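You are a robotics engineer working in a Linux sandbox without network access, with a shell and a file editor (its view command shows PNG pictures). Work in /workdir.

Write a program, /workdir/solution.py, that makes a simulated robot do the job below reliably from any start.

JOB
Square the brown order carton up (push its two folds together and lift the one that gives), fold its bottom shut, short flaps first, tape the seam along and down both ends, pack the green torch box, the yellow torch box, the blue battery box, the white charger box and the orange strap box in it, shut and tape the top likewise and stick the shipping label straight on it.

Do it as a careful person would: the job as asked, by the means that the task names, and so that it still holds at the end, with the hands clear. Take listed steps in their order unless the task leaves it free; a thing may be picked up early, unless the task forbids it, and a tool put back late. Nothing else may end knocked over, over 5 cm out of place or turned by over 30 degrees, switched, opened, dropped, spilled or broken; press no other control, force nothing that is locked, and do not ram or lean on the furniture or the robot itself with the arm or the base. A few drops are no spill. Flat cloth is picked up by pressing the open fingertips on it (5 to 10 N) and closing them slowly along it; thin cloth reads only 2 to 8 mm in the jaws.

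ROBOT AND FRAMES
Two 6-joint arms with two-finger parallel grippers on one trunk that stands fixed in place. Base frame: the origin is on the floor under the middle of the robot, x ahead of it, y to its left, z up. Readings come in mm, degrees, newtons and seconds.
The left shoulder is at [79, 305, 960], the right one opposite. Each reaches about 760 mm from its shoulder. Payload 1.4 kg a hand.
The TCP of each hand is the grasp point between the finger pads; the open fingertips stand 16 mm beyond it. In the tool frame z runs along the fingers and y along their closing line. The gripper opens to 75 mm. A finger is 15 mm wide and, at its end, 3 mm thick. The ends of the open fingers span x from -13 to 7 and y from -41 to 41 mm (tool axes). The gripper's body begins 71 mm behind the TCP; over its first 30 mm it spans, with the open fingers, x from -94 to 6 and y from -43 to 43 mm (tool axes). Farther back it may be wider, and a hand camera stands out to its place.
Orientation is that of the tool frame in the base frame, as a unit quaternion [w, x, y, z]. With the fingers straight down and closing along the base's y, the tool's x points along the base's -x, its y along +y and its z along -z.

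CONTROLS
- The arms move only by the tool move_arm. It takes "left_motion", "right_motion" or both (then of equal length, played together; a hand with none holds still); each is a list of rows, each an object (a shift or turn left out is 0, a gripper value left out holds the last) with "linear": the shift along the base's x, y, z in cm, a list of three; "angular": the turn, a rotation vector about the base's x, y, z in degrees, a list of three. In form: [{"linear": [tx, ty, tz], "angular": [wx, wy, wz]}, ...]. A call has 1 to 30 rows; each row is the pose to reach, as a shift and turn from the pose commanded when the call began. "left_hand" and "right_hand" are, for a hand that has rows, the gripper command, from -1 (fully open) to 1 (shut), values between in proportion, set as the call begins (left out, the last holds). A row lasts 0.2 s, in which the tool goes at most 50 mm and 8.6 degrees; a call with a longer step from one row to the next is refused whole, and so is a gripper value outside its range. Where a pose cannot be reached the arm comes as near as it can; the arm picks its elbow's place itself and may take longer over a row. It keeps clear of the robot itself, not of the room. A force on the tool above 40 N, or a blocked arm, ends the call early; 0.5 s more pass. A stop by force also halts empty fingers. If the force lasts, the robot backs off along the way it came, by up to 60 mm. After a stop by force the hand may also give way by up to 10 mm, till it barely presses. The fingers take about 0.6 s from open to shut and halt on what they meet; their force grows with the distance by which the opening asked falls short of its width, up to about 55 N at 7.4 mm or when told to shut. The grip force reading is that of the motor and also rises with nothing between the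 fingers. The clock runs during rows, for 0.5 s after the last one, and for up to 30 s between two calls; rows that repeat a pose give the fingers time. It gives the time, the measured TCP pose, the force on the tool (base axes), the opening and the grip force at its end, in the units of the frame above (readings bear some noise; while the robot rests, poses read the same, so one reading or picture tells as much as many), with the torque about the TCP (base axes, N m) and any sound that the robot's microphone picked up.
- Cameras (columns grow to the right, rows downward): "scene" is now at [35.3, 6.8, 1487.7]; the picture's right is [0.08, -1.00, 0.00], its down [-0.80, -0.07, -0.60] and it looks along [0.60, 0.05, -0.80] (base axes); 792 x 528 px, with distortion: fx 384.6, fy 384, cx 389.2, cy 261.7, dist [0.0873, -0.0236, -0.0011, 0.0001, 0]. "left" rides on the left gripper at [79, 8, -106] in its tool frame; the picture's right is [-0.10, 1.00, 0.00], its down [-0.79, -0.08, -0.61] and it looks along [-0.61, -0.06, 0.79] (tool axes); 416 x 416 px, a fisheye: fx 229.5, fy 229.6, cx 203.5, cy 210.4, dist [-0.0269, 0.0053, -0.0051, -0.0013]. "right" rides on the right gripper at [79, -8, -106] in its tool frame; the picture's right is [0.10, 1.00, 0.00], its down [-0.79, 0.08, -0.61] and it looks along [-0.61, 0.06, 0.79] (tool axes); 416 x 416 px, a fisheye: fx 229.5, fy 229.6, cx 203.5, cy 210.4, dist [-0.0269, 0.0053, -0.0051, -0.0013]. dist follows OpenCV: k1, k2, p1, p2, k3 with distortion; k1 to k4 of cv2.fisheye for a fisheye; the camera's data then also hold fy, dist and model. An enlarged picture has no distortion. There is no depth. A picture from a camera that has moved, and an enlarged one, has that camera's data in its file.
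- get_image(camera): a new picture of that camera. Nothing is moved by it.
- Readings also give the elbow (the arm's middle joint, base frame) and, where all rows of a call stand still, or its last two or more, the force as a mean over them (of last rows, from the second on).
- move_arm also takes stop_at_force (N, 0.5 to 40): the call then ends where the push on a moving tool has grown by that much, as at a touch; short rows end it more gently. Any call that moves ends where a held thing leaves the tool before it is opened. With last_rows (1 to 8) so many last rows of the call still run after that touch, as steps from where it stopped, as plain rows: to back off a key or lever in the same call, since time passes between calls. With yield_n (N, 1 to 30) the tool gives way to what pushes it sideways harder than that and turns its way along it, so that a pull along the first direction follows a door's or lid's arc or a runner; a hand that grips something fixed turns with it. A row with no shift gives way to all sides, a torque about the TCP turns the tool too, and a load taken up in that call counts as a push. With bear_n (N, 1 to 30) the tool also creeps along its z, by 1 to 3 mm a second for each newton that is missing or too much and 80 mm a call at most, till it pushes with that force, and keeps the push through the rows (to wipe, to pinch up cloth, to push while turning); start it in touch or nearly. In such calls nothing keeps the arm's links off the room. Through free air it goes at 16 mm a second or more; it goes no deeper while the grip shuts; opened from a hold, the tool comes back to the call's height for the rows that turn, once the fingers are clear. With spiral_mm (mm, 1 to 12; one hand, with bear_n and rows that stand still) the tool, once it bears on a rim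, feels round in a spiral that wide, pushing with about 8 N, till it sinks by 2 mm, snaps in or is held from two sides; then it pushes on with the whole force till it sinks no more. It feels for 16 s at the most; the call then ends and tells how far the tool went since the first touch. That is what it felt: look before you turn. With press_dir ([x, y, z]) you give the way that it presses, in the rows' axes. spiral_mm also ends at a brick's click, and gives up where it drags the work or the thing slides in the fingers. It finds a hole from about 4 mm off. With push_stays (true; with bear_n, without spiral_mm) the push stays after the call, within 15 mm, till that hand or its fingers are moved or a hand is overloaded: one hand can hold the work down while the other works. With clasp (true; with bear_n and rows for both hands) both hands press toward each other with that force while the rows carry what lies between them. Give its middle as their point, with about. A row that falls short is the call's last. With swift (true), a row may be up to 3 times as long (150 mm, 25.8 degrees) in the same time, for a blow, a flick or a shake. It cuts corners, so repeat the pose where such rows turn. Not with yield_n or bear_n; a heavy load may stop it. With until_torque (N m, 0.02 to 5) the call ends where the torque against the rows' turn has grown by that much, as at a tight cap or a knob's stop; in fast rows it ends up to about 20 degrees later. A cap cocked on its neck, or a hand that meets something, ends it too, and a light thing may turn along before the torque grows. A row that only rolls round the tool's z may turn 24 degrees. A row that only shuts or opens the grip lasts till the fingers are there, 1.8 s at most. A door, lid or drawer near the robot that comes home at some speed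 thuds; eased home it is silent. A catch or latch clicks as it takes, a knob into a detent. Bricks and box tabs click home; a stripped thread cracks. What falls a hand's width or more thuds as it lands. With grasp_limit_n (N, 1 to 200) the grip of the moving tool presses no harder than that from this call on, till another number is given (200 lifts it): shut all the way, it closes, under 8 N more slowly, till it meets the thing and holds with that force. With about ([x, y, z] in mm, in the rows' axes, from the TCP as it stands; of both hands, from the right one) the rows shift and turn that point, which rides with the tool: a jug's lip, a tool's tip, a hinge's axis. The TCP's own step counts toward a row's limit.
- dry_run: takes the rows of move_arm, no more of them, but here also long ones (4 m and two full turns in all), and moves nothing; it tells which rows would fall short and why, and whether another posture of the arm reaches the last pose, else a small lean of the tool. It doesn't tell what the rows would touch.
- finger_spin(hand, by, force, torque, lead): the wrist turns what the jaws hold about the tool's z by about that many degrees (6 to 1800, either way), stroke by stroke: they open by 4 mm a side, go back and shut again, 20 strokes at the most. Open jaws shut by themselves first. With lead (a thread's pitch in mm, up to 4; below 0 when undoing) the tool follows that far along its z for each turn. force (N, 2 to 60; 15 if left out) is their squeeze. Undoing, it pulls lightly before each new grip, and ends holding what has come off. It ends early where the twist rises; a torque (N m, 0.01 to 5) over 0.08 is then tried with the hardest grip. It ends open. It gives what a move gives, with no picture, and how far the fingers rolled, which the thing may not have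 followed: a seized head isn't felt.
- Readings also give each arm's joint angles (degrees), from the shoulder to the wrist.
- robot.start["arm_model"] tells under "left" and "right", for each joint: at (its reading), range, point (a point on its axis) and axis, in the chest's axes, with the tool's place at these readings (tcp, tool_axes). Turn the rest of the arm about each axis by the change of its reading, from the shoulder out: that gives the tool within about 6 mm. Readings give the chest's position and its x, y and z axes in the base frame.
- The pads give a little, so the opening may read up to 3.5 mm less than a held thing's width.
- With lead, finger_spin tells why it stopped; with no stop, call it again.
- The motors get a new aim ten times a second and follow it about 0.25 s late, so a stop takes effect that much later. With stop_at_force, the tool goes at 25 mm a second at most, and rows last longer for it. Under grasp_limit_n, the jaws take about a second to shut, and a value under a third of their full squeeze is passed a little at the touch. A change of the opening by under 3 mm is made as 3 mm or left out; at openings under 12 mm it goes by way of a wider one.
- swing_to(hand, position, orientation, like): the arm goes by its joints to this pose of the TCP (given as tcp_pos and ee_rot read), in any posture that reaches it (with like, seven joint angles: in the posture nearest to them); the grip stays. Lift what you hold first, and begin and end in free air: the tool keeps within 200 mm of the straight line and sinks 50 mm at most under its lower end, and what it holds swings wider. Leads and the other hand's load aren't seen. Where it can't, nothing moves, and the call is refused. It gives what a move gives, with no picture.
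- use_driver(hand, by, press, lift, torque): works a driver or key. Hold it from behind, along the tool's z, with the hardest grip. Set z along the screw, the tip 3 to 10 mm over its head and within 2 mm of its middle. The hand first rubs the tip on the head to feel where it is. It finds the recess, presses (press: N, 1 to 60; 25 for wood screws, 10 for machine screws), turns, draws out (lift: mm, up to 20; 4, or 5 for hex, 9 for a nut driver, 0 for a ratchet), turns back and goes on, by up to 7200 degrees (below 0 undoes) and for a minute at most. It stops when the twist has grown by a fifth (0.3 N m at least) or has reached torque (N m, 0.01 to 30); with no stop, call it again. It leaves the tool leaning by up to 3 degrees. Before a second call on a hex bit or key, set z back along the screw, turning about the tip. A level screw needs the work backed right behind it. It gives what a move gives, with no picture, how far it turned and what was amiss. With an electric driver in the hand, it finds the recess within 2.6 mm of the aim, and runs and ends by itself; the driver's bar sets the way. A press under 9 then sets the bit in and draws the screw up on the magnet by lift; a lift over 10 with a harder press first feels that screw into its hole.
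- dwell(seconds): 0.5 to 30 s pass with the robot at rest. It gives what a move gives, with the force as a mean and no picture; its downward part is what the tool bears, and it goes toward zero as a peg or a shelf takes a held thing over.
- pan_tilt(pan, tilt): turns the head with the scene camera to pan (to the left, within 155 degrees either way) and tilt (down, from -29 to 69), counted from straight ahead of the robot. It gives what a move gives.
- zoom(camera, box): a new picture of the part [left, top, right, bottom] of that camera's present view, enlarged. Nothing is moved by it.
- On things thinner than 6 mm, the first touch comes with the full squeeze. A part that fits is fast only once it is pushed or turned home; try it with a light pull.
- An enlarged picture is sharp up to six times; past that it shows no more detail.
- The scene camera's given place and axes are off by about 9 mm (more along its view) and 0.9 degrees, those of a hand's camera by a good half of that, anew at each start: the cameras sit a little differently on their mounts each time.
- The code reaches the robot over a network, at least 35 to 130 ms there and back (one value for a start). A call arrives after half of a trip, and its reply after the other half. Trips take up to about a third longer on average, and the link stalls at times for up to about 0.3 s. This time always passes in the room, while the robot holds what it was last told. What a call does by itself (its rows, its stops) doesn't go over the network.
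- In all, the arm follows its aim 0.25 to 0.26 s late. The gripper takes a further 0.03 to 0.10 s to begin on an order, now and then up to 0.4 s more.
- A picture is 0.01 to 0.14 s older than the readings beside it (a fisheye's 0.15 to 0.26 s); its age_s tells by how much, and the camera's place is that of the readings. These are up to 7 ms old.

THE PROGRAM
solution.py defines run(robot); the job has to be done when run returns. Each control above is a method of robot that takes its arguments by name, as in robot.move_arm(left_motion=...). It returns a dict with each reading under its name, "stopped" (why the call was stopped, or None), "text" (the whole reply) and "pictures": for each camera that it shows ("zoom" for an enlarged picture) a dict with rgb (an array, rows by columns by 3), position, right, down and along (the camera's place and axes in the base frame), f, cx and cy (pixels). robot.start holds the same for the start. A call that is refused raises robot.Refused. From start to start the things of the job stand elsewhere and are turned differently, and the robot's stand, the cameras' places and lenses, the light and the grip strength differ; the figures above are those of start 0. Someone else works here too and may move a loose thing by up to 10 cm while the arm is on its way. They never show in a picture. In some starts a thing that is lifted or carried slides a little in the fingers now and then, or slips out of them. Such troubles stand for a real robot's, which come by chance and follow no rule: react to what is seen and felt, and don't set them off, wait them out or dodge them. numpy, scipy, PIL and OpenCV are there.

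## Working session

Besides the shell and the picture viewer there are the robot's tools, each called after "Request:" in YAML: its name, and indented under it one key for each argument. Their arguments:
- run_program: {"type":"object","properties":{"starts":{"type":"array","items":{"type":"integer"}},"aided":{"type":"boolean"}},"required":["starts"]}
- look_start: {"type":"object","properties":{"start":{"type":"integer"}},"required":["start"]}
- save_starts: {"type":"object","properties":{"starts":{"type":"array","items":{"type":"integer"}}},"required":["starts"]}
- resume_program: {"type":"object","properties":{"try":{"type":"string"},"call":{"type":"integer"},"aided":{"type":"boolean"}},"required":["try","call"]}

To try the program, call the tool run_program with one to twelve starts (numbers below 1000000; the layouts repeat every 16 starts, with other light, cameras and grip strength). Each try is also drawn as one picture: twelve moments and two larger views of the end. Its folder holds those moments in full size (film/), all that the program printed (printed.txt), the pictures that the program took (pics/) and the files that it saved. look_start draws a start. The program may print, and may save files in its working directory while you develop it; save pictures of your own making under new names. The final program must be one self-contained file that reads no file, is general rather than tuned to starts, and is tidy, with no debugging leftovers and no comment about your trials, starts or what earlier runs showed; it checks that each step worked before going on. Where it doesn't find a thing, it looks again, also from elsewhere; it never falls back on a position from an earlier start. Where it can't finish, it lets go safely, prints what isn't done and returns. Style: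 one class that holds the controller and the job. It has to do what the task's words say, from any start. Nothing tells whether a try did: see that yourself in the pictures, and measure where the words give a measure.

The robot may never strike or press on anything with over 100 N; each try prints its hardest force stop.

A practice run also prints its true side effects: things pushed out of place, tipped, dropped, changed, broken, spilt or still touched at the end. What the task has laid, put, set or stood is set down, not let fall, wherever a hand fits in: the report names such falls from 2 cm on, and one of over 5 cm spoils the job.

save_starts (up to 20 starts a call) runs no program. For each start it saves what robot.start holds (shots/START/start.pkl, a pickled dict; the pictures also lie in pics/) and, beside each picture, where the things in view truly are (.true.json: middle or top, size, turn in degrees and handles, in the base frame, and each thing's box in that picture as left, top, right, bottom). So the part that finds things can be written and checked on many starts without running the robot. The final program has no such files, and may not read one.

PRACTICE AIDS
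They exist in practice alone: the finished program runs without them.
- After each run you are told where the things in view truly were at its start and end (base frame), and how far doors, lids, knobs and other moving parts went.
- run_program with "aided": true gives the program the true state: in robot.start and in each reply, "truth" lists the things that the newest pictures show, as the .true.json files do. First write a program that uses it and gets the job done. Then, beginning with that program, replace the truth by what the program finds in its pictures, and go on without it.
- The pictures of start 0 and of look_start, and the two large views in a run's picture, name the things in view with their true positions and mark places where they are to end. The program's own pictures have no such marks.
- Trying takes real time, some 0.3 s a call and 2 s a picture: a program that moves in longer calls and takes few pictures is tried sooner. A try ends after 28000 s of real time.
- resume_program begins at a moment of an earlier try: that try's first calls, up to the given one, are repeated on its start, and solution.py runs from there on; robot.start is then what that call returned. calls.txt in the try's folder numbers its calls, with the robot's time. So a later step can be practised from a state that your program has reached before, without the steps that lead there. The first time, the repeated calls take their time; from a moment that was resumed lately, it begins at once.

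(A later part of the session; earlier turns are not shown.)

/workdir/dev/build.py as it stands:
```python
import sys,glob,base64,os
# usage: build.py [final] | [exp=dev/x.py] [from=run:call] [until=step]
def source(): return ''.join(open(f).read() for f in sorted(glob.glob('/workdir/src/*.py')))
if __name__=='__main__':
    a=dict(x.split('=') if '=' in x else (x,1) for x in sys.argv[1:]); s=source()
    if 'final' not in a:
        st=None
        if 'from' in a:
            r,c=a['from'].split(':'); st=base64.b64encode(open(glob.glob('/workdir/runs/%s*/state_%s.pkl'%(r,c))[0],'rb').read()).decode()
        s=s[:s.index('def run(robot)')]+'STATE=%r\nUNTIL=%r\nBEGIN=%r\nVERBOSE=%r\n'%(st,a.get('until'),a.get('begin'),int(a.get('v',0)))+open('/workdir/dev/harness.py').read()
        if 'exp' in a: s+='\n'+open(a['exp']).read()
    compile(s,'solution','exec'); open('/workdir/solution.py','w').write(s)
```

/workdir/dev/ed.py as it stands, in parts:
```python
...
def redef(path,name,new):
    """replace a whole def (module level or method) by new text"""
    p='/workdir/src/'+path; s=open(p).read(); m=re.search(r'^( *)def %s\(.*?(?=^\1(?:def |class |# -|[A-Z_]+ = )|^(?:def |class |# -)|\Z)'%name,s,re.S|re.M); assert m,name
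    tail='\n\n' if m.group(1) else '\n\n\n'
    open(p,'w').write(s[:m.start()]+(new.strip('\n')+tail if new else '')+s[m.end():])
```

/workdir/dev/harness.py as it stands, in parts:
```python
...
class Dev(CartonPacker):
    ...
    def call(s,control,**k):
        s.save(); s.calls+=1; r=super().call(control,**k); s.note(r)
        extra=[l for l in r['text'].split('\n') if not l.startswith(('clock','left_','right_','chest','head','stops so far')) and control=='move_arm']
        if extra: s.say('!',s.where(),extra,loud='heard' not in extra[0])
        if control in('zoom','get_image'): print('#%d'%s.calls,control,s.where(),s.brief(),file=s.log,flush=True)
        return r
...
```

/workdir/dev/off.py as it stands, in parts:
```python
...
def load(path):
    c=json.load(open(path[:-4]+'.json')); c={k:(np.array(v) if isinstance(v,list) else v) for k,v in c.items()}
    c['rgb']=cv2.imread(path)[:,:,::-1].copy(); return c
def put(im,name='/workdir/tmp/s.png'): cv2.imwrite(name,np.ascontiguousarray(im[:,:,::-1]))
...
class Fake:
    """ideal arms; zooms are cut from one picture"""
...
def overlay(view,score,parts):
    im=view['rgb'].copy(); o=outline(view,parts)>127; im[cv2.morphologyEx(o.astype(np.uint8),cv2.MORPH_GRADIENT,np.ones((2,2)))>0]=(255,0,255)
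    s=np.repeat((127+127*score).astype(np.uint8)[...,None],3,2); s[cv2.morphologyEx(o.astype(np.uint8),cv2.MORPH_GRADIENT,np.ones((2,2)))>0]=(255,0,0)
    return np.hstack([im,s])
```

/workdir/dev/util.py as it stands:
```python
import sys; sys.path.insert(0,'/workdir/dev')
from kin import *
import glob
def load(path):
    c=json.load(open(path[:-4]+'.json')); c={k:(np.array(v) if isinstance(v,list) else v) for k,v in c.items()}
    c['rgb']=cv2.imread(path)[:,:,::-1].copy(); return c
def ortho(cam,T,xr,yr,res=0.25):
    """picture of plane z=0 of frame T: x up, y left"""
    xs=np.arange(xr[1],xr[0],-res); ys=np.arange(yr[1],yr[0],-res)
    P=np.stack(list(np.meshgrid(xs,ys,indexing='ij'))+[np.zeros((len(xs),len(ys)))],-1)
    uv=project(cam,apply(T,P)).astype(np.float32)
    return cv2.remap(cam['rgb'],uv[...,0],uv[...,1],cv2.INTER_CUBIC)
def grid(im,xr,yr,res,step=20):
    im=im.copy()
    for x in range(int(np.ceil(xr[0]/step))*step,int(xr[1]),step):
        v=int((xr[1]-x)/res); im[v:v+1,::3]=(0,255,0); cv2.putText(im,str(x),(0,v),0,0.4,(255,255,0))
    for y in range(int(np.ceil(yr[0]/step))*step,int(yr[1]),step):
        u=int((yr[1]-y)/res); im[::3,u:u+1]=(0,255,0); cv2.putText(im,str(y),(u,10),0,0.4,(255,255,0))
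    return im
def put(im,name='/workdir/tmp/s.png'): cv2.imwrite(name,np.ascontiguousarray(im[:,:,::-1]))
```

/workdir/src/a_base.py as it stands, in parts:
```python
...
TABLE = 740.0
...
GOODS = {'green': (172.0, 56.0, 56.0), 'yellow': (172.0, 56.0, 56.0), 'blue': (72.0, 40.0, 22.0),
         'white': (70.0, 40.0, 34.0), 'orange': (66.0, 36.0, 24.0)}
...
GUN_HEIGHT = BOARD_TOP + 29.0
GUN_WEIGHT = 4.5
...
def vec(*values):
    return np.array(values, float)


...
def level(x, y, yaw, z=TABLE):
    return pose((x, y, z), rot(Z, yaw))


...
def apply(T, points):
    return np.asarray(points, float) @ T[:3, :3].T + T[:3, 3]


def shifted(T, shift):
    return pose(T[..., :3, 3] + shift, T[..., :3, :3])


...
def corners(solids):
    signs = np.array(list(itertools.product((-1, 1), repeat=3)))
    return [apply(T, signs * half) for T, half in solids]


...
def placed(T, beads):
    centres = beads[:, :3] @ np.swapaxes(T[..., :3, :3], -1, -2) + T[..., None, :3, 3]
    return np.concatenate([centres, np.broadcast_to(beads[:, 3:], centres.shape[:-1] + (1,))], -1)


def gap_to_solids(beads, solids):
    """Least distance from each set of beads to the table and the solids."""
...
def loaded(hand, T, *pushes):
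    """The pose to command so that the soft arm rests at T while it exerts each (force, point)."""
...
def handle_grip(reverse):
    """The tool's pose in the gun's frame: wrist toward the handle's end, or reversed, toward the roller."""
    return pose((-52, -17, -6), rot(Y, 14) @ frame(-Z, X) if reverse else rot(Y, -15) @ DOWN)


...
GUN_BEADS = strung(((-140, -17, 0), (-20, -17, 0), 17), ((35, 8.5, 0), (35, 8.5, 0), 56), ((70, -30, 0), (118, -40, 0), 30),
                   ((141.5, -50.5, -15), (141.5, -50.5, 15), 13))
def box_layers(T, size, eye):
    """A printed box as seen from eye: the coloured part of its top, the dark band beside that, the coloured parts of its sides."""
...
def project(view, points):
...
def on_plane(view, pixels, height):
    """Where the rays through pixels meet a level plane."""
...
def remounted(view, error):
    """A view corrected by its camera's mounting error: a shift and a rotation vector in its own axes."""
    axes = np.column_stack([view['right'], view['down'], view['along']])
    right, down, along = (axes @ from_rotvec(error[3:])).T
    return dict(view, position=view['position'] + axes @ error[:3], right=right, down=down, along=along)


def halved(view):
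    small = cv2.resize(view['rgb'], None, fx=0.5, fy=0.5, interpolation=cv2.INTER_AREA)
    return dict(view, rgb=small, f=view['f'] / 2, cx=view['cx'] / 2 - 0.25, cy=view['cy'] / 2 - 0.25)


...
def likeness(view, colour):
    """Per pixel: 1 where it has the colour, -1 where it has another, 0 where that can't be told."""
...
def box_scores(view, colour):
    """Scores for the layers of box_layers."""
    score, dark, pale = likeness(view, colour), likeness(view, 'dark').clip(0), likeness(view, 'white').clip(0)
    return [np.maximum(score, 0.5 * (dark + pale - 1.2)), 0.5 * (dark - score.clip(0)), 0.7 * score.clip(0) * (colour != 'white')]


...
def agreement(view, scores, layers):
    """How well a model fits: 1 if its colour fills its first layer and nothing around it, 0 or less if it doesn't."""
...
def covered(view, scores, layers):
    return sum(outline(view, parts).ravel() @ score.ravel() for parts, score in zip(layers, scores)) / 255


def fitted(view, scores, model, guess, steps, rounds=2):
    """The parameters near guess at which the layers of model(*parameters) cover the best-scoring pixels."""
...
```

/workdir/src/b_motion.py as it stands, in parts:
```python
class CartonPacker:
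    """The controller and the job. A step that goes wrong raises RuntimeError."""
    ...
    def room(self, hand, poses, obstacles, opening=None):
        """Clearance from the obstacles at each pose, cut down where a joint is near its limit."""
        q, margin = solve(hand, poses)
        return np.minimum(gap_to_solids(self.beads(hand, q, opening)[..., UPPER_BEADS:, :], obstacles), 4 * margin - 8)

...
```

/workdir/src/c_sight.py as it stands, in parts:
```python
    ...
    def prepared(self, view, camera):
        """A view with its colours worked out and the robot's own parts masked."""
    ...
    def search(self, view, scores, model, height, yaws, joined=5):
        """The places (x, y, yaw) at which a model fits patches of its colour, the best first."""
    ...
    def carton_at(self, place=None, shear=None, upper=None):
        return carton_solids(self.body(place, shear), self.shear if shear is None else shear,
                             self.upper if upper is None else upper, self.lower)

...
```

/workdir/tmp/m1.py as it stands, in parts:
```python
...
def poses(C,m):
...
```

```bash
cd /workdir; cat dev/layouts.py dev/off.py dev/ed.py dev/sheet.py tmp/t4.py
```

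```text
"""true layouts from shots -> a packer with ideal arms and no vision"""
exec(open('/workdir/dev/off.py').read())
def truth_of(s):
    t=[]
    for cam in ('scene','left','right'):
        u=json.load(open('/workdir/shots/%d/pics/000_%s.true.json'%(s,cam))); t+=u if isinstance(u,list) else u['things']
    return {x['name']:x for x in t}
LAY=[(515,127,-10),(390,179,7),(449,233,10),(529,130,0),(508,77,4),(439,130,19),(402,84,13),(435,132,9),(418,232,-5),(398,126,3),(502,228,12),(515,173,-1),(413,76,-11),(493,126,-5),(378,103,1),(336,176,-8)]
CARDS=json.load(open('/workdir/dev/cards.json')) if os.path.exists('/workdir/dev/cards.json') else {}
class Ideal(CartonPacker):
    def __init__(c,s):
        super().__init__(Fake()); c.robot.hook=c.check; c.opening={h:0 for h in HANDS}; T=truth_of(s); c.worst={}; c.skip=()
        l=T['shipping label']; L=c.poses['label']=level(*l['centre'][:2],wrap(l['yaw']+90,180),823); c.set_gun(L@pose((-67,155.5,-46))); c.poses['gun home']=c.poses['gun']
        c.solids['feeder']=[solid(L,(26,0,-38),(114,116,76)),solid(L,(0,0,0),(*LABEL_SIZE,2))]
        for k in GOODS:
            t=[x for n,x in T.items() if n.startswith(k)][0]; c.poses[k]=level(*t['centre'][:2],t['yaw'],t['centre'][2]); c.solids[k]=[solid(c.poses[k],(0,0,0),GOODS[k])]
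        g,y=c.poses['green'][:3,3],c.poses['yellow'][:3,3]; p=g+120*unit(y-g)
        c.poses['order board']=level(*p[:2],heading(c.poses['green'])); c.poses['tools board']=L@pose((-65,70,-83))
        for n,size in (('order board',(210,320,8)),('tools board',(340,270,8))): c.solids[n]=[solid(c.poses[n],(0,0,4),size)]
        c.solids['card']=[sign_solid(level(*CARDS.get(str(s),(LAY[s][0]+250,80,0))))]
        x,y,w=LAY[s]; c.set_carton((*apply(level(x,y,w),(0,-90,0))[:2],w)); c.head=dict(position=vec(35,0,1488))
    def check(c,hands):
        f=sys._getframe(3)
        while f.f_code.co_name in('call','play','go','go_both','grip','squeeze'): f=f.f_back
        w=c.worst.setdefault(f.f_code.co_name,{})
        def low(k,v):
            if v<w.get(k,1e9): w[k]=v
        B={}
        for h in HANDS:
            q,m=solve(h,c.robot.T[h]); B[h]=c.beads(h,q,c.opening[h])
            if h in hands:
                low('ik',m)
                for n,sol in c.solids.items():
                    if n not in c.skip and (n!='carton' or f.f_code.co_name=='travel'): low(n,gap_to_solids(B[h][UPPER_BEADS:]+(0,0,1000,0),[(shifted(T,1000*Z),s) for T,s in sol]))
        low('arms',gap_to_beads(B['left'],B['right'])-20)
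    def report(c,limit=12):
        out='; '.join('%s: %s'%(n,' '.join('%s=%.0f'%kv for kv in w.items() if kv[1]<(5 if kv[0]=='ik' else limit))) for n,w in c.worst.items() if any(v<(5 if k=='ik' else limit) for k,v in w.items())); c.worst={}; return out
for _n in dir(CartonPacker):
    if _n.startswith('see_'): setattr(Ideal,_n,lambda *a,**k:None)
def attempt(c,f,*a,**k):
    try: f(*a,**k)
    except RuntimeError as e: print('   ERR',f.__name__,e)
_w=CartonPacker.width
Ideal.width=lambda c,h:max(_w(c,h),getattr(c,'fakew',{}).get(h,0))
def gun_step(c,f,*a,**k):
    c.fakew={'right':23}; attempt(c,f,*a,**k); c.fakew={}
"""offline helpers: exec(open('dev/off.py').read())"""
import sys,time,json,glob,pickle,os
sys.path.insert(0,'/workdir/dev'); import build
exec(build.source()); np.set_printoptions(precision=1,suppress=True,linewidth=220)
def load(path):
    c=json.load(open(path[:-4]+'.json')); c={k:(np.array(v) if isinstance(v,list) else v) for k,v in c.items()}
    c['rgb']=cv2.imread(path)[:,:,::-1].copy(); return c
def put(im,name='/workdir/tmp/s.png'): cv2.imwrite(name,np.ascontiguousarray(im[:,:,::-1]))
def quat(R): x,y,z,w=Rotation.from_matrix(R).as_quat(); return [w,x,y,z]
class Fake:
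    """ideal arms; zooms are cut from one picture"""
    Refused=KeyError
    def __init__(s,view=None):
        s.view=view; s.T={h:forward(h,PARKED) for h in HANDS}; s.w={h:0 for h in HANDS}; s.t=0; s.hook=None; s.start=s.reply()
    def reply(s,**k):
        r=dict(stopped=None,text='',clock=s.t,**k)
        for h in HANDS: r.update({h+'_tcp_pos':s.T[h][:3,3].copy(),h+'_ee_rot':quat(s.T[h][:3,:3]),h+'_grip_width':s.w[h],h+'_ft_force':[0,0,0]})
        return r
    def move_arm(s,**k):
        A=dict(s.T); n=len(k.get('left_motion') or k.get('right_motion')); assert n<=30
        for h in HANDS:
            if h+'_hand' in k: s.w[h]=37.5*(1-k[h+'_hand'])
        for i in range(n):
            for h in HANDS:
                if h+'_motion' in k:
                    r=k[h+'_motion'][i]; T=pose(A[h][:3,3]+10*np.array(r['linear']),from_rotvec(r['angular'])@A[h][:3,:3])
                    assert rows_between(s.T[h],T,50,8.6)<=1.0001; s.T[h]=T
            if s.hook: s.hook([h for h in HANDS if h+'_motion' in k])
        s.t+=n*.2+.5; return s.reply()
    def dwell(s,seconds): s.t+=seconds; return s.reply()
    def pan_tilt(s,**k): return s.reply()
    def get_image(s,camera): return s.reply(pictures={camera:s.view})
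    def zoom(s,camera,box):
        v=s.view; k=792/(box[2]-box[0]); z={a:v[a] for a in('position','right','down','along')}; z.update(f=v['f']*k,cx=(v['cx']-box[0])*k,cy=(v['cy']-box[1])*k)
        u,w=np.meshgrid(np.arange(792.),np.arange(528.)); P=v['position']+100*(((u-z['cx'])/z['f'])[...,None]*v['right']+((w-z['cy'])/z['f'])[...,None]*v['down']+v['along'])
        uv=project(v,P).astype(np.float32); z['rgb']=cv2.remap(v['rgb'],uv[...,0],uv[...,1],cv2.INTER_CUBIC); return s.reply(pictures={'zoom':z})
def overlay(view,score,parts):
    im=view['rgb'].copy(); o=outline(view,parts)>127; im[cv2.morphologyEx(o.astype(np.uint8),cv2.MORPH_GRADIENT,np.ones((2,2)))>0]=(255,0,255)
    s=np.repeat((127+127*score).astype(np.uint8)[...,None],3,2); s[cv2.morphologyEx(o.astype(np.uint8),cv2.MORPH_GRADIENT,np.ones((2,2)))>0]=(255,0,0)
    return np.hstack([im,s])
import re,sys
def sub(path,old,new):
    p='/workdir/src/'+path; s=open(p).read(); assert s.count(old)==1,(s.count(old),old[:60]); open(p,'w').write(s.replace(old,new))
def redef(path,name,new):
    """replace a whole def (module level or method) by new text"""
    p='/workdir/src/'+path; s=open(p).read(); m=re.search(r'^( *)def %s\(.*?(?=^\1(?:def |class |# -|[A-Z_]+ = )|^(?:def |class |# -)|\Z)'%name,s,re.S|re.M); assert m,name
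    tail='\n\n' if m.group(1) else '\n\n\n'
    open(p,'w').write(s[:m.start()]+(new.strip('\n')+tail if new else '')+s[m.end():])
import sys,glob,cv2,numpy as np
# usage: sheet.py run [cols] [width] [ids...]
run=sorted(glob.glob('/workdir/runs/%s*'%sys.argv[1]))[-1] if sys.argv[1]!='last' else sorted(glob.glob('/workdir/runs/*'))[-1]
cols=int(sys.argv[2]) if len(sys.argv)>2 else 3; W=int(sys.argv[3]) if len(sys.argv)>3 else 500
fs=sorted(glob.glob(run+'/pics/*.png'),key=lambda f:int(f.split('/')[-1].split('_')[0]))
num=lambda f:int(f.split('/')[-1].split('_')[0])
if len(sys.argv)>4:
    keep=[]
    for a in sys.argv[4:]:
        if '-' in a: lo,hi=map(int,a.split('-')); keep+=[f for f in fs if lo<=num(f)<=hi]
        else: keep+=[f for f in fs if num(f)==int(a)]
    fs=keep
else: fs=[f for f in fs if num(f)>0]
H=W*2//3; ims=[]
for f in fs:
    im=cv2.imread(f); s=min(W/im.shape[1],H/im.shape[0]); im=cv2.resize(im,None,fx=s,fy=s,interpolation=cv2.INTER_AREA)
    c=np.zeros((H,W,3),np.uint8); c[:im.shape[0],:im.shape[1]]=im[:H,:W]
    cv2.putText(c,f.split('/')[-1][:-4],(3,14),0,0.5,(0,255,255),1); ims.append(c)
while len(ims)%cols: ims.append(np.zeros((H,W,3),np.uint8))
cv2.imwrite('/workdir/tmp/s.png',np.vstack([np.hstack(ims[i:i+cols]) for i in range(0,len(ims),cols)]))
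print(run,len(fs))
exec(open('dev/layouts.py').read())
for s in range(16):
    t=time.time(); c=Ideal(s); c.skip=('gun','tools board'); gun_step(c,c.lay_gun_ready); r=c.report(); m=solve('right',c.poses['gun']@handle_grip(True))[1],solve('right',shifted(c.poses['gun']@handle_grip(True),85*Z))[1]
    c.skip=(); attempt(c,c.square_up); p=c.place.copy(); attempt(c,c.turn_carton)
    print(s,r,np.round(m),'|',c.place,'%.0fs'%(time.time()-t),c.report(8),flush=True)
```

```bash
cd /workdir; cat > tmp/p.py <<'EOF'
exec(open('dev/ed.py').read())
redef('e_tape.py','ready_place','''
    def ready_place(self):
        """Where the gun lies crosswise on its board, so that the hand can take it either way round."""
        def merit(G):
            raised = shifted(G, 70 * Z)
            grips = [shifted(G @ handle_grip(reverse), height * Z) for reverse in (False, True) for height in (0, 85)]
            grips += [loaded('right', raised @ handle_grip(reverse), (GUN_WEIGHT * Z, raised[:3, 3])) for reverse in (False, True)]
            apart = gap_to_solids(placed(shifted(G, 30 * Z), GUN_BEADS), self.solids['feeder'])
            return min(self.room('right', np.array(grips), self.solids['feeder'], 60).min(), 1.5 * apart)

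        places = [self.poses['tools board'] @ level(x, y, yaw, GUN_HEIGHT - TABLE)
                  for y, yaw, x in itertools.product((-60, -45, -30, -75), (-90, -100, -80, -110, -70), (-85, -100, -70))]
        return max(places, key=lambda G: min(merit(G), 25))
''')
EOF
python3 tmp/p.py; time python3 tmp/t4.py
```

```text
0  [36. 30.] | [385.   0.   0.] 4s 
1 lay_gun: feeder=11 [7. 7.] | [385.    3.4   0. ] 4s 
2 travel: ik=1; lay_gun: ik=1 [55. 42.] | [385.   52.7   0. ] 6s pop: green=1
3  [21. 21.] | [385.   0.   0.] 4s pop: tools board=4
4 travel: feeder=11; lay_gun: feeder=4 [-1. -1.] | [385.   0.   0.] 4s 
5 travel: feeder=10; lay_gun: feeder=3 [21. 21.] | [385.   0.   0.] 4s 
6  [40. 40.] | [385.   0.   0.] 4s 
7  [6. 6.] | [385.   0.   0.] 4s 
8 travel: feeder=10; lay_gun: feeder=5 [5. 5.] | [385.   0.   0.] 6s 
9  [7. 7.] | [385.   0.   0.] 5s 
10  [46. 35.] | [385.   35.1   0. ] 6s 
11  [39. 39.] | [385.   0.   0.] 4s pop: order board=6
12  [26. 26.] | [385.   0.   0.] 4s pop: tools board=3
13  [45. 34.] | [385.   0.   0.] 5s 
14  [10. 10.] | [385.   0.   0.] 5s pop: white=3 order board=-2
15  [42. 45.] | [385.   0.   0.] 4s 
real	1m15.511s
user	1m12.954s
sys	0m2.628s
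```

```bash
cd /workdir; python3 dev/build.py; wc solution.py
```

```text
 1152  7026 58561 solution.py
```

Request:
run_program:
  starts: [9,4]
  aided: true

```text
start 9: the program ran to its end; ended at 147 s after 79 calls; force stops 0; side effects: none; picture: runs/073_start9/film.png
truly, at the start (base frame, mm): brown order carton middle [399.0, 126.0, 742.0], turned -87.0 degrees; green torch box middle [551.0, 375.0, 776.0], turned -128.0 degrees; brown order carton inside top [357.0, 124.0, 833.0], turned -87.0 degrees; yellow torch box middle [480.0, 431.0, 776.0], turned -128.0 degrees; blue battery box middle [450.0, 521.0, 759.0], turned -128.0 degrees; white charger box middle [385.0, 440.0, 765.0], turned -128.0 degrees; orange strap box middle [363.0, 524.0, 760.0], turned -128.0 degrees; shipping label middle [488.0, -412.0, 823.0], turned -83.0 degrees; brown order carton back bottom flap middle [314.0, -58.0, 752.0], turned to 0.0 degrees (shut 90.0, open 0.0); brown order carton front bottom flap middle [305.0, 122.0, 742.0], turned to 0.0 degrees (shut 90.0, open 0.0); brown order carton back wall middle [407.0, -54.0, 752.0], turned to 178.0 degrees (shut 90.0, open 0.0); brown order carton left bottom flap middle [308.0, 157.0, 749.0], turned to 0.0 degrees (shut 90.0, open 0.0); order board middle [457.0, 449.0, 744.0], turned -128.0 degrees; brown order carton left wall middle [397.0, 161.0, 749.0], turned to 2.0 degrees (shut 90.0, open 0.0); brown order carton back top flap middle [501.0, -49.0, 752.0], turned to 0.0 degrees (shut 90.0, open 0.0); brown order carton left top flap middle [487.0, 165.0, 749.0], turned to 0.0 degrees (shut 90.0, open 0.0)
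truly, at the end (base frame, mm): brown order carton middle [287.0, -1.0, 879.0], turned -88.0 degrees; green torch box middle [551.0, 375.0, 776.0], turned -128.0 degrees; brown order carton inside top [378.0, 3.0, 921.0], turned -88.0 degrees; yellow torch box middle [480.0, 431.0, 776.0], turned -128.0 degrees; blue battery box middle [450.0, 521.0, 759.0], turned -128.0 degrees; white charger box middle [385.0, 440.0, 765.0], turned -128.0 degrees; orange strap box middle [363.0, 524.0, 760.0], turned -128.0 degrees; shipping label middle [488.0, -412.0, 823.0], turned -83.0 degrees; brown order carton right wall middle [384.0, -129.0, 879.0], turned to 86.7 degrees (shut 90.0, open 0.0); brown order carton left wall middle [374.0, 125.0, 879.0], turned to 86.7 degrees (shut 90.0, open 0.0); brown order carton right bottom flap middle [384.0, -129.0, 969.0], turned to -0.0 degrees (shut 90.0, open 0.0); brown order carton left bottom flap middle [374.0, 125.0, 969.0], turned to -0.0 degrees (shut 90.0, open 0.0); brown order carton left top flap middle [373.0, 125.0, 789.0], turned to -0.0 degrees (shut 90.0, open 0.0); brown order carton right top flap middle [384.0, -129.0, 789.0], turned to -0.0 degrees (shut 90.0, open 0.0); packing tools board middle [416.0, -350.0, 744.0], turned -83.0 degrees; brown order carton back wall middle [470.0, -3.0, 879.0], turned to 93.3 degrees (shut 90.0, open 0.0)
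truly, parts that move: brown order carton back bottom flap turns from 90 (shut) to 0 (open) degrees: 0 at the start, 0 to 0 on the way, 0 at the end; brown order carton front bottom flap turns from 90 (shut) to 0 (open) degrees: 0 at the start, 0 to 0 on the way, 0 at the end; brown order carton back wall turns from 90 (shut) to 0 (open) degrees: 178 at the start, 45 to 178 on the way, 93.3 at the end; brown order carton left bottom flap turns from 90 (shut) to 0 (open) degrees: 0 at the start, 0 to 0 on the way, -0 at the end; brown order carton left wall turns from 90 (shut) to 0 (open) degrees: 2 at the start, 2 to 135 on the way, 86.7 at the end; brown order carton back top flap turns from 90 (shut) to 0 (open) degrees: 0 at the start, 0 to 0 on the way, -0 at the end; brown order carton left top flap turns from 90 (shut) to 0 (open) degrees: 0 at the start, 0 to 0 on the way, -0 at the end; brown order carton front top flap turns from 90 (shut) to 0 (open) degrees: 0 at the start, 0 to 0.1 on the way, 0.1 at the end
0]"]
#58 ! squeeze:881<pop:887 ["left joints allow a turn about the tool's z of: [140.0, -100.0]", "right joints allow a turn about the tool's z of: [90.0, -150.0]"]
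#59 ! squeeze:881<pop:888 ["left joints allow a turn about the tool's z of: [130.0, -110.0]", "right joints allow a turn about the tool's z of: [90.0, -140.0]"]
#60 ! square_up:917<main:1147 ["left joints allow a turn about the tool's z of: [160.0, -80.0]", "right joints allow a turn about the tool's z of: [90.0, -150.0]"]
#61 ! square_up:917<main:1147 ["left joints allow a turn about the tool's z of: [170.0, -70.0]", "right joints allow a turn about the tool's z of: [80.0, -160.0]"]
#63 ! square_up:920<main:1147 ["left joints allow a turn about the tool's z of: [150.0, -90.0]", "right joints allow a turn about the tool's z of: [110.0, -130.0]"]
#64 STEP 3 stand it bottom up t=112
#65 ! travel:642<reach_for:862 ["left joints allow a turn about the tool's z of: [140.0, -100.0]"]
#66 ! travel:642<reach_for:862 ["right joints allow a turn about the tool's z of: [130.0, -110.0]"]
#68 ! carry_carton:979<slide_carton:994 ["left joints allow a turn about the tool's z of: [140.0, -100.0]", "right joints allow a turn about the tool's z of: [120.0, -120.0]"]
#69 ! carry_carton:980<slide_carton:994 ["left joints allow a turn about the tool's z of: [130.0, -110.0]", "right joints allow a turn about the tool's z of: [100.0, -140.0]"]
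#70 ! carry_carton:981<slide_carton:994 ["left joints allow a turn about the tool's z of: [120.0, -120.0]", "right joints allow a turn about the tool's z of: [110.0, -130.0]"]
#72 ! travel:642<reach_for:862 ["left joints allow a turn about the tool's z of: [80.0, -110.0]"]
#73 ! travel:642<reach_for:862 ["right joints allow a turn about the tool's z of: [90.0, -90.0]"]
#75 ! carry_carton:979<turn_carton:1004 ["left joints allow a turn about the tool's z of: [60.0, -80.0]", "right joints allow a turn about the tool's z of: [70.0, -80.0]"]
#76 ! carry_carton:980<turn_carton:1004 ["left joints allow a turn about the tool's z of: [130.0, -110.0]", "right joints allow a turn about the tool's z of: [110.0, -130.0]"]
#77 ! carry_carton:980<turn_carton:1004 ["left joints allow a turn about the tool's z of: [130.0, -110.0]", "right joints allow a turn about the tool's z of: [110.0, -130.0]"]
#78 ! carry_carton:981<turn_carton:1004 ["left joints allow a turn about the tool's z of: [120.0, -110.0]", "right joints allow a turn about the tool's z of: [110.0, -120.0]"]
#79 END t=147 cpu=24

start 4: the program ran to its end; ended at 61 s after 48 calls; force stops 0; side effects: none; picture: runs/073_start4/film.png
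truly, at the start (base frame, mm): green torch box middle [758.0, 442.0, 776.0], turned -66.0 degrees; brown order carton inside top [467.0, 75.0, 833.0], turned -86.0 degrees; yellow torch box middle [676.0, 405.0, 776.0], turned -66.0 degrees; blue battery box middle [582.0, 420.0, 759.0], turned -66.0 degrees; white charger box middle [625.0, 325.0, 765.0], turned -66.0 degrees; orange strap box middle [540.0, 344.0, 760.0], turned -66.0 degrees; shipping label middle [552.0, -481.0, 823.0], turned -97.0 degrees; brown order carton back bottom flap middle [430.0, -108.0, 752.0], turned to 0.0 degrees (shut 90.0, open 0.0); brown order carton front bottom flap middle [416.0, 71.0, 742.0], turned to 0.0 degrees (shut 90.0, open 0.0); brown order carton left bottom flap middle [417.0, 107.0, 749.0], turned to 0.0 degrees (shut 90.0, open 0.0); brown order carton back wall middle [523.0, -101.0, 752.0], turned to 178.0 degrees (shut 90.0, open 0.0); brown order carton left wall middle [507.0, 114.0, 749.0], turned to 2.0 degrees (shut 90.0, open 0.0); brown order carton back top flap middle [617.0, -93.0, 752.0], turned to 0.0 degrees (shut 90.0, open 0.0); brown order carton front top flap middle [603.0, 86.0, 742.0], turned to 0.0 degrees (shut 90.0, open 0.0); brown order carton left top flap middle [596.0, 121.0, 749.0], turned to 0.0 degrees (shut 90.0, open 0.0); red tape gun middle [504.0, -319.0, 777.0], turned -7.0 degrees
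truly, at the end (base frame, mm): brown order carton middle [509.0, 79.0, 742.0], turned -86.0 degrees; green torch box middle [758.0, 442.0, 776.0], turned -66.0 degrees; brown order carton inside top [467.0, 75.0, 833.0], turned -86.0 degrees; yellow torch box middle [676.0, 405.0, 776.0], turned -66.0 degrees; blue battery box middle [582.0, 420.0, 759.0], turned -66.0 degrees; white charger box middle [625.0, 325.0, 765.0], turned -66.0 degrees; orange strap box middle [540.0, 344.0, 760.0], turned -66.0 degrees; shipping label middle [552.0, -481.0, 823.0], turned -97.0 degrees; red tape gun middle [422.0, -425.0, 777.0], turned -123.0 degrees
truly, parts that move: brown order carton back bottom flap turns from 90 (shut) to 0 (open) degrees: 0 at the start, 0 to 0 on the way, 0 at the end; brown order carton front bottom flap turns from 90 (shut) to 0 (open) degrees: 0 at the start, 0 to 0 on the way, 0 at the end; brown order carton left bottom flap turns from 90 (shut) to 0 (open) degrees: 0 at the start, 0 to 0 on the way, 0 at the end; brown order carton back wall turns from 90 (shut) to 0 (open) degrees: 178 at the start, 178 to 178 on the way, 178 at the end; brown order carton left wall turns from 90 (shut) to 0 (open) degrees: 2 at the start, 2 to 2 on the way, 2 at the end; brown order carton back top flap turns from 90 (shut) to 0 (open) degrees: 0 at the start, 0 to 0 on the way, 0 at the end; brown order carton front top flap turns from 90 (shut) to 0 (open) degrees: 0 at the start, 0 to 0 on the way, 0 at the end; brown order carton left top flap turns from 90 (shut) to 0 (open) degrees: 0 at the start, 0 to 0 on the way, 0 at the end
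#0 STEP 0 find the things t=0
#1 ! travel:642<survey:824 ["left joints allow a turn about the tool's z of: [100.0, -150.0]"]
#2 ! travel:642<survey:824 ["right joints allow a turn about the tool's z of: [150.0, -100.0]"]
#33 STEP 1 lay the tape gun ready t=17
#35 ! travel:642<take_gun:1027 ["right joints allow a turn about the tool's z of: [120.0, -120.0]"]
#37 ! descend:1014<take_gun:1031 ["right joints allow a turn about the tool's z of: [120.0, -120.0]"]
#38 ! descend:1017<take_gun:1031 ["right joints allow a turn about the tool's z of: [120.0, -120.0]"]
#39 ! descend:1017<take_gun:1031 ["right joints allow a turn about the tool's z of: [120.0, -120.0]"]
#40 ! grip:568<take_gun:1032 ["right joints allow a turn about the tool's z of: [120.0, -120.0]"]
#41 ! take_gun:1037<lay_gun_ready:1066 ["right joints allow a turn about the tool's z of: [120.0, -120.0]"]
#42 ! travel:642<lay_gun:1045 ["right joints allow a turn about the tool's z of: [10.0, -230.0]"]
#43 ! lay_gun:1046<lay_gun_ready:1067 ["right joints allow a turn about the tool's z of: [10.0, -230.0]"]
#44 ! grip:568<lay_gun:1048 ["right joints allow a turn about the tool's z of: [10.0, -230.0]"]
#45 ! lay_gun:1050<lay_gun_ready:1067 ["right joints allow a turn about the tool's z of: [10.0, -230.0]"]
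#46 ! travel:642<park:645 ["right joints allow a turn about the tool's z of: [150.0, -100.0]"]
#47 STEP 2 square the carton up t=61
#48 FAILED RuntimeError('the left arm does not reach that far') travel:636<reach_for:862<pop:874<square_up:901<go:1137<work:1079
#48 END t=61 cpu=16
```

```bash
cd /workdir; sed -i "s/'stops so far'))/'stops so far','left joints','right joints'))/" dev/harness.py; grep -E "see_|STEP|FAILED" runs/073_start9/log.txt | grep -v -E "zoom|get_image" | cut -c1-220; echo; grep -E "see_|STEP|FAILED" runs/073_start4/log.txt | grep -v -E "zoom|get_image" | cut -c1-220
```

```text
#0 STEP 0 find the things t=0
#17 see_carton [407.2  34.    2.6] 2.0 None
#21 see_label label [ 490.6 -408.1  823. ] err [2.6 3.9 0. ] -0.5
#23 see_box green [550.  369.7 776. ] err [-1.  -5.3  0. ] -0.2
#25 see_box yellow [480.2 425.5 776. ] err [ 0.2 -5.5  0. ] -0.2
#27 see_box blue [452.1 517.5 759. ] err [ 2.1 -3.5  0. ] -0.2
#29 see_box white [387.4 437.1 765. ] err [ 2.4 -2.9  0. ] 0.1
#31 see_box orange [364.3 519.1 760. ] err [ 1.3 -4.9  0. ] -0.4
#33 STEP 1 lay the tape gun ready t=17
#36 see_gun gun [ 407.9 -262.   777. ] err [3.9 4.  0. ] 0.5
#47 see_gun gun [ 357.2 -395.2  777. ] err [3.2 4.8 0. ] 0.2
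#47 STEP 2 square the carton up t=61
#48 see_tube [407.6  34.3   2.5] 2.0 None
#51 see_carton [407.3  33.2   2.6] 2.0 None
#64 see_tube [411.  -47.2   2.7] 95.2 ('err', array([ 5.5,  0.8, -0.4]), 0.6, 94.4)
#64 STEP 3 stand it bottom up t=112
#67 see_carton [410.4 -48.2   2.5] 95.2 ('err', array([ 4.9, -0.2, -0.4]), 0.5, 94.3)
#71 see_carton [421.2  25.4  -0.8] 95.2 ('err', array([ 4.2, -8.6, -0.9]), -0.8, 88.9)
#74 see_carton [421.6  25.8  -0.3] 95.2 ('err', array([ 4.6, -8.2, -0.9]), -0.3, 88.9)
#79 see_carton [384.2   7.4   1.6] 95.2 ('err', array([ 5.2,  9.4, -0.8]), -0.7, 86.7)

#0 STEP 0 find the things t=0
#17 see_carton [517.7 -13.  186.1] 2.0 None
#19 see_gun gun [ 504.1 -315.   777. ] err [0.1 4.  0. ] 1.1
#21 see_label label [ 551.6 -477.5  823. ] err [-0.4  3.5  0. ] -0.1
#23 see_box green [754.5 438.5 776. ] err [-3.5 -3.5  0. ] 0.3
#25 see_box yellow [674.7 401.4 776. ] err [-1.3 -3.6  0. ] 0.4
#27 see_box blue [581.5 415.8 759. ] err [-0.5 -4.2  0. ] 0.3
#29 see_box white [633.4 326.  765. ] err [8.4 1.  0. ] 0.8
#31 see_box orange [953.5  23.  760. ] err [ 413.5 -321.     0. ] 35.1
#33 STEP 1 lay the tape gun ready t=17
#34 see_gun gun [ 504.2 -315.3  777. ] err [0.2 3.7 0. ] 1.0
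#36 see_gun gun [ 504.4 -315.5  777. ] err [0.4 3.5 0. ] 0.9
#47 see_gun gun [ 421.8 -422.4  777. ] err [-0.2  2.6  0. ] -0.6
#47 STEP 2 square the carton up t=61
#48 see_tube [518.2 -13.2 186. ] 2.0 None
#48 FAILED RuntimeError('the left arm does not reach that far') travel:636<reach_for:862<pop:874<square_up:901<go:1137<work:1079
```

View /workdir/runs/073_start9/film.png

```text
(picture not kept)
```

```bash
cd /workdir; grep -E "zoom|get_image" runs/073_start4/log.txt | cut -c1-60 | head -30; ls runs/073_start4/pics | grep png | tr '\n' ' '; python3 dev/sheet.py 073_start4 4 400 7-22
```

```text
#4 get_image calibrate:687<survey:825 (None, '')
#6 get_image calibrate:687<survey:825 (None, '')
#8 get_image calibrate:687<survey:825 (None, '')
#10 get_image calibrate:687<survey:825 (None, '')
#12 get_image calibrate:687<survey:825 (None, '')
#14 get_image calibrate:687<survey:825 (None, '')
#15 get_image overview:665<survey:826 (None, '')
#16 get_image overview:665<guesses:720 (None, '')
#17 zoom close_up:680<locate:727 (([509.0, 79.0, 742.0], -86
#18 get_image overview:665<guesses:720 (([509.0, 79.0, 742.0
#19 zoom close_up:680<locate:727 (None, '')
#20 get_image overview:665<guesses:720 (None, '')
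#21 zoom close_up:680<locate:727 (None, '')
#22 get_image overview:665<guesses:720 (None, '')
#23 zoom close_up:680<locate:727 (None, '')
#24 zoom close_up:680<guesses:715 (([509.0, 79.0, 742.0], -8
#25 zoom close_up:680<locate:727 (None, '')
#26 zoom close_up:680<guesses:715 (([509.0, 79.0, 742.0], -8
#27 zoom close_up:680<locate:727 (None, '')
#28 zoom close_up:680<guesses:715 (([509.0, 79.0, 742.0], -8
#29 zoom close_up:680<locate:727 (None, '')
#30 zoom close_up:680<guesses:715 (([509.0, 79.0, 742.0], -8
#31 zoom close_up:680<locate:727 (None, '')
#32 zoom close_up:680<see_fixtures:819 (([509.0, 79.0, 742.0
#33 zoom close_up:680<see_fixtures:819 (([509.0, 79.0, 742.0
#34 zoom close_up:680<locate:727 (None, '')
#36 zoom close_up:680<locate:727 (None, 'kbf 0 ktf 0 kw 178 
#47 zoom close_up:680<locate:727 (None, '')
#48 zoom close_up:680<see_tube:765 (([509.0, 79.0, 742.0], -
000_left.png 000_right.png 000_scene.png 005_scene.png 007_scene.png 009_scene.png 011_scene.png 013_scene.png 015_scene.png 016_scene.png 017_scene.png 018_zoom.png 019_scene.png 020_zoom.png 021_scene.png 022_zoom.png 023_scene.png 024_zoom.png 025_zoom.png 026_zoom.png 027_zoom.png 028_zoom.png 029_zoom.png 030_zoom.png 031_zoom.png 032_zoom.png 033_zoom.png 034_zoom.png 035_zoom.png 038_zoom.png 052_zoom.png 053_zoom.png /workdir/runs/073_start4 12
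```

```bash
cd /workdir; python3 dev/sheet.py 073_start4 4 400 17 18 24 26 28 30 31 32 33 34 35 38
```

```text
/workdir/runs/073_start4 12
```

View /workdir/tmp/s.png

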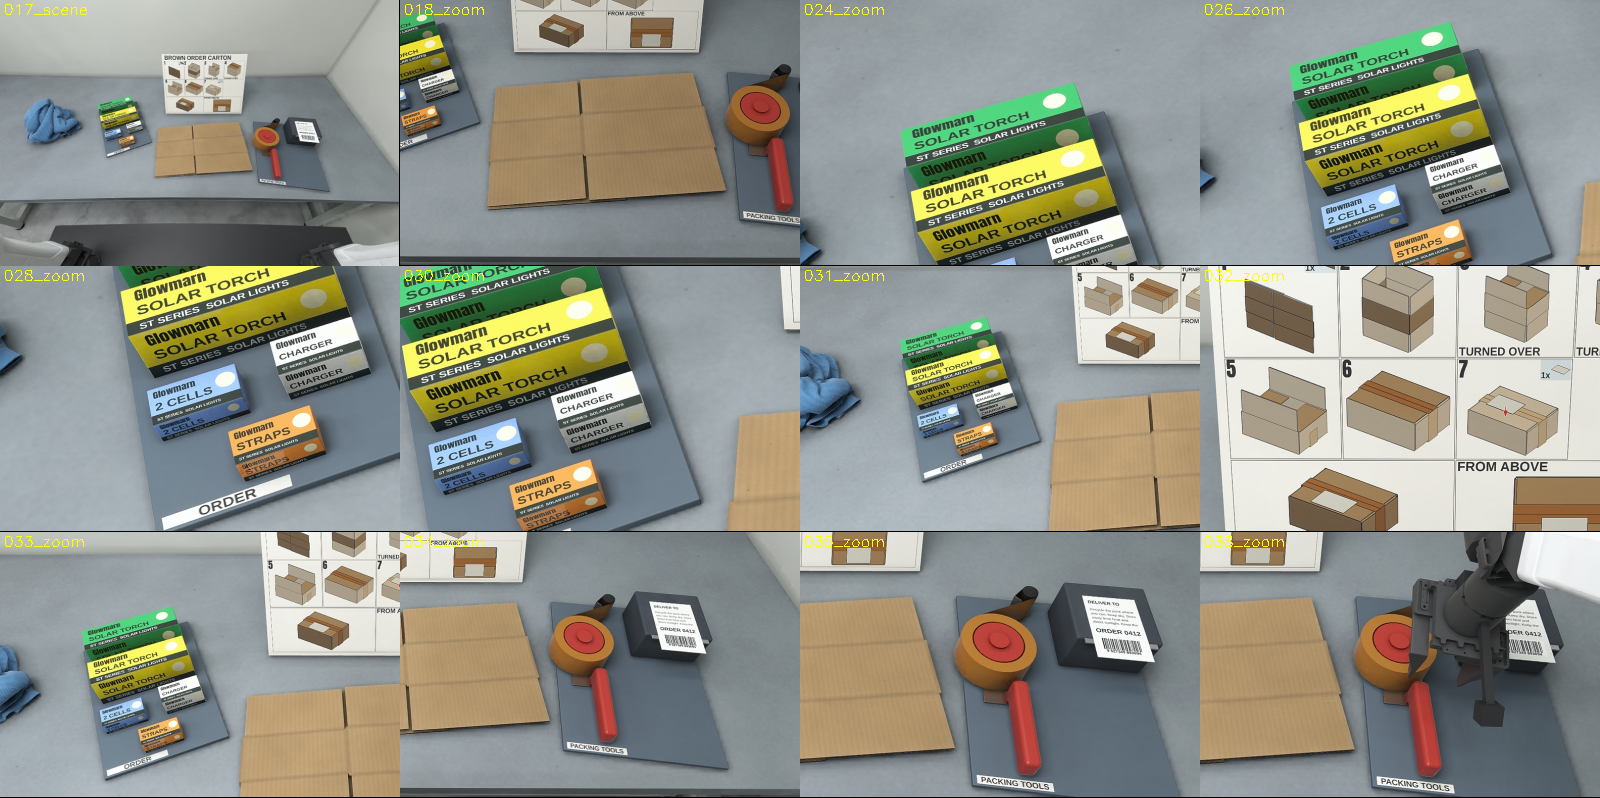

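```bash
cd /workdir; cat >> dev/off.py <<'EOF'
def revive(run,call):
    c=CartonPacker(Fake()); r=c.robot; vars(c).update(pickle.load(open(glob.glob('/workdir/runs/%s*/state_%s.pkl'%(run,call))[0],'rb'))); c.robot=r; return c
def pic(c,run,n,half=True):
    f=glob.glob('/workdir/runs/%s*/pics/%03d_*.png'%(run,n))[0]; v=remounted(load(f),c.mount); return c.prepared(halved(v) if 'zoom' in f and half else v,'scene')
EOF
cat > tmp/v1.py <<'EOF'
exec(open('dev/off.py').read())
run='073_start4'; c=revive(run,47); print(c.mount,c.tint); ims=[]
for col,n in (('white',30),('orange',28),('orange',31)):
    v=pic(c,run,n); size=np.array(GOODS[col]); t=[x for k,x in c.truth.items() if k.startswith(col)][0]; h=t['centre'][2]
    model=lambda *p: box_layers(level(*p,h),size,c.head['position']); sc=box_scores(v,col)
    for turn in (0,180):
        p=fitted(v,sc,model,vec(*t['centre'][:2],t['yaw']+turn),(8,8,4)); print(col,turn,p-vec(*t['centre'][:2],t['yaw']),[round(covered(v,[s],[l])) for s,l in zip(sc,model(*p))],round(agreement(v,sc,model(*p)),2))
    print(c.search(v,sc,model,h,range(0,360,20)))
    ims.append(np.hstack([overlay(v,sc[0],model(*p)[0]),overlay(v,sc[1],model(*p)[1])[:,396:]]))
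put(np.vstack(ims))
v=pic(c,run,17); m=lambda *place: [corners(c.carton_at(place))]; print(c.search(v,[likeness(v,'brown')],m,746,range(-45,46,15)))
EOF
python3 tmp/v1.py
```

```text
[-3.4  3.5 10.1  0.8 -0.6 -0.1] {'scene': array([-0.1,  0. ], dtype=float32)}
white 0 [-1.9 -4.   2.9] [1814, 307, 0] 0.85
white 180 [  8.3   1.2 180.7] [1841, 401, 0] 0.87
[array([749.9, 159. ,   8.9]), array([633.3, 326.4, 114.7])]
orange 0 [-1.4 -4.   0.6] [1688, 269, 835] 0.82
orange 180 [  5.9  -1.  181. ] [1726, -44, 449] 0.28
[array([538.6, 339.9, 294.7])]
orange 0 [-1.9 -3.7  2.4] [284, 28, 147] 0.66
orange 180 [  8.5   0.8 178.7] [275, 13, 74] 0.43
[array([953.5,  23.9,  59.3]), array([538.3, 340.6, 296.8]), array([804.5,  70.3,  51.5])]
[array([518.9, -13.7, 185.7]), array([518.8, -12.9,   4.2])]
```

```bash
cd /workdir; cat > tmp/v2.py <<'EOF'
exec(open('dev/off.py').read())
for run in sys.argv[1:]:
    c=revive(run,33); raw=load(glob.glob('/workdir/runs/%s*/pics/016_scene.png'%run)[0]); v=remounted(raw,c.mount); T=revive(run,47).truth; T.update(c.truth); px=[];P=[]
    for k,n in dict(label='shipping',green='green',yellow='yellow',blue='blue',orange='orange').items():
        t=[x for m,x in T.items() if m.startswith(n) and 'size' in x][0]
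        if np.linalg.norm(c.poses[k][:3,3]-t['centre'])<8: px.append(project(v,c.poses[k][:3,3])); P.append(t['centre'])
    t=T['carton']; px.append(project(v,level(*c.place[:2],0,746)[:3,3])); P.append(apply(level(*t['centre'][:2],t['yaw']+90,746),(0,-90,0)))
    P=np.array(P,float); px=np.array(px)
    print(run,c.mount,(on_plane(v,px,P[:,2])-P)[:,:2].ravel())
    f=lambda e: np.r_[(on_plane(remounted(raw,e),px,P[:,2])-P)[:,:2].ravel(),0.3*(e-c.mount)/vec(6,6,9,.6,.6,.6)]
    r=least_squares(f,c.mount); print('  best',r.x.round(2),r.fun[:-6])
    views=[load(f) for f in sorted(glob.glob('/workdir/runs/%s*/pics/*scene.png'%run))[1:7]]
    print('  head',[w['position'] for w in views[-3:]],views[0]['f'],views[0]['dist'])
EOF
python3 tmp/v2.py 073_start4 073_start9; ls tmp/cal.py && tail -25 tmp/cal.py
```

```text
073_start4 [-3.4  3.5 10.1  0.8 -0.6 -0.1] [-0.4  3.5 -3.5 -3.5 -1.3 -3.6 -0.5 -4.2  2.4 -2.2]
  best [-12.8  11.7   3.1   1.4  -0.1  -0.1] [-1.  -0.2 -0.9  0.5  0.2  0.3 -0.1 -0.5  1.8 -0.1]
  head [array([  -0.3,   45.6, 1471.2]), array([  15.7,    0.1, 1469.1]), array([  35.9,   -0.1, 1488. ])] 360.1 [ 0.1 -0.  -0.   0.   0. ]
073_start9 [-8.5 -3.7 12.1 -0.3 -0.1  0.8] [ 2.6  3.9 -1.  -5.3  0.2 -5.5  2.1 -3.5  1.3 -4.9  3.5 -2.2]
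  best [-17.3   7.9   1.6   0.4   0.4   0.8] [-0.1 -0.2 -0.7 -0.6 -0.6 -0.6  1.3  1.3 -0.5 -0.3  0.8  0.3]
  head [array([  -0.3,   45.9, 1471.4]), array([  15.6,    0.2, 1469. ]), array([  35.8,   -0. , 1487.9])] 384.8 [ 0.1 -0.  -0.   0.   0. ]
tmp/cal.py
    e=np.zeros(6)
    for _ in range(rounds):
        now=[mounted(c,e) for c in cams]; F=[flat(c) for c in now]; pairs=[]
        for i in range(len(cams)):
            for j in range(i):
                p=cv2.goodFeaturesToTrack(F[i][0],400,0.02,8,mask=F[i][1]&F[j][1])
                if p is None: continue
                k=dict(winSize=(19,19),maxLevel=2); q,s,_=cv2.calcOpticalFlowPyrLK(F[i][0],F[j][0],p,None,**k); b,s2,_=cv2.calcOpticalFlowPyrLK(F[j][0],F[i][0],q,None,**k)
                ok=(s[:,0]>0)&(s2[:,0]>0)&(np.linalg.norm(b-p,axis=-1)[:,0]<0.4)
                W=lambda p:np.column_stack([xs[0]-1.5*p[ok,0,1],ys[0]-1.5*p[ok,0,0],np.full(ok.sum(),746.)])
                pairs.append((i,j,project(now[i],W(p)),project(now[j],W(q))))
        def res(e):
            now=[mounted(c,e) for c in cams]; out=[e/vec(6,6,9,.6,.6,.6)*0.5]
            for i,j,a,b in pairs: out.append((on_plane(now[i],a,746)-on_plane(now[j],b,746))[:,:2].ravel())
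            return np.concatenate(out)
        for fs in (2,0.5): e=least_squares(res,e,loss='cauchy',f_scale=fs,x_scale=vec(5,5,5,.5,.5,.5)).x
        r=res(e)
    return e,len(r)//2,np.median(np.abs(r))
if __name__=='__main__':
    np.set_printoptions(precision=2)
    for run in ('072_start4','072_start7'):
        L=lambda n:load('runs/%s/pics/%03d_scene.png'%(run,n))
        for ids in ((4,6,8,10,12,14,16),(4,10,14),(4,6,8,10),(4,10,12,14)):
            e,n,m=calibrate([L(i) for i in ids]); print(run,ids,e,n,round(m,2))
        e=calibrate([L(i) for i in (4,6,8,10,12,14,16)])[0]; np.save('tmp/e_%s.npy'%run,e)
```

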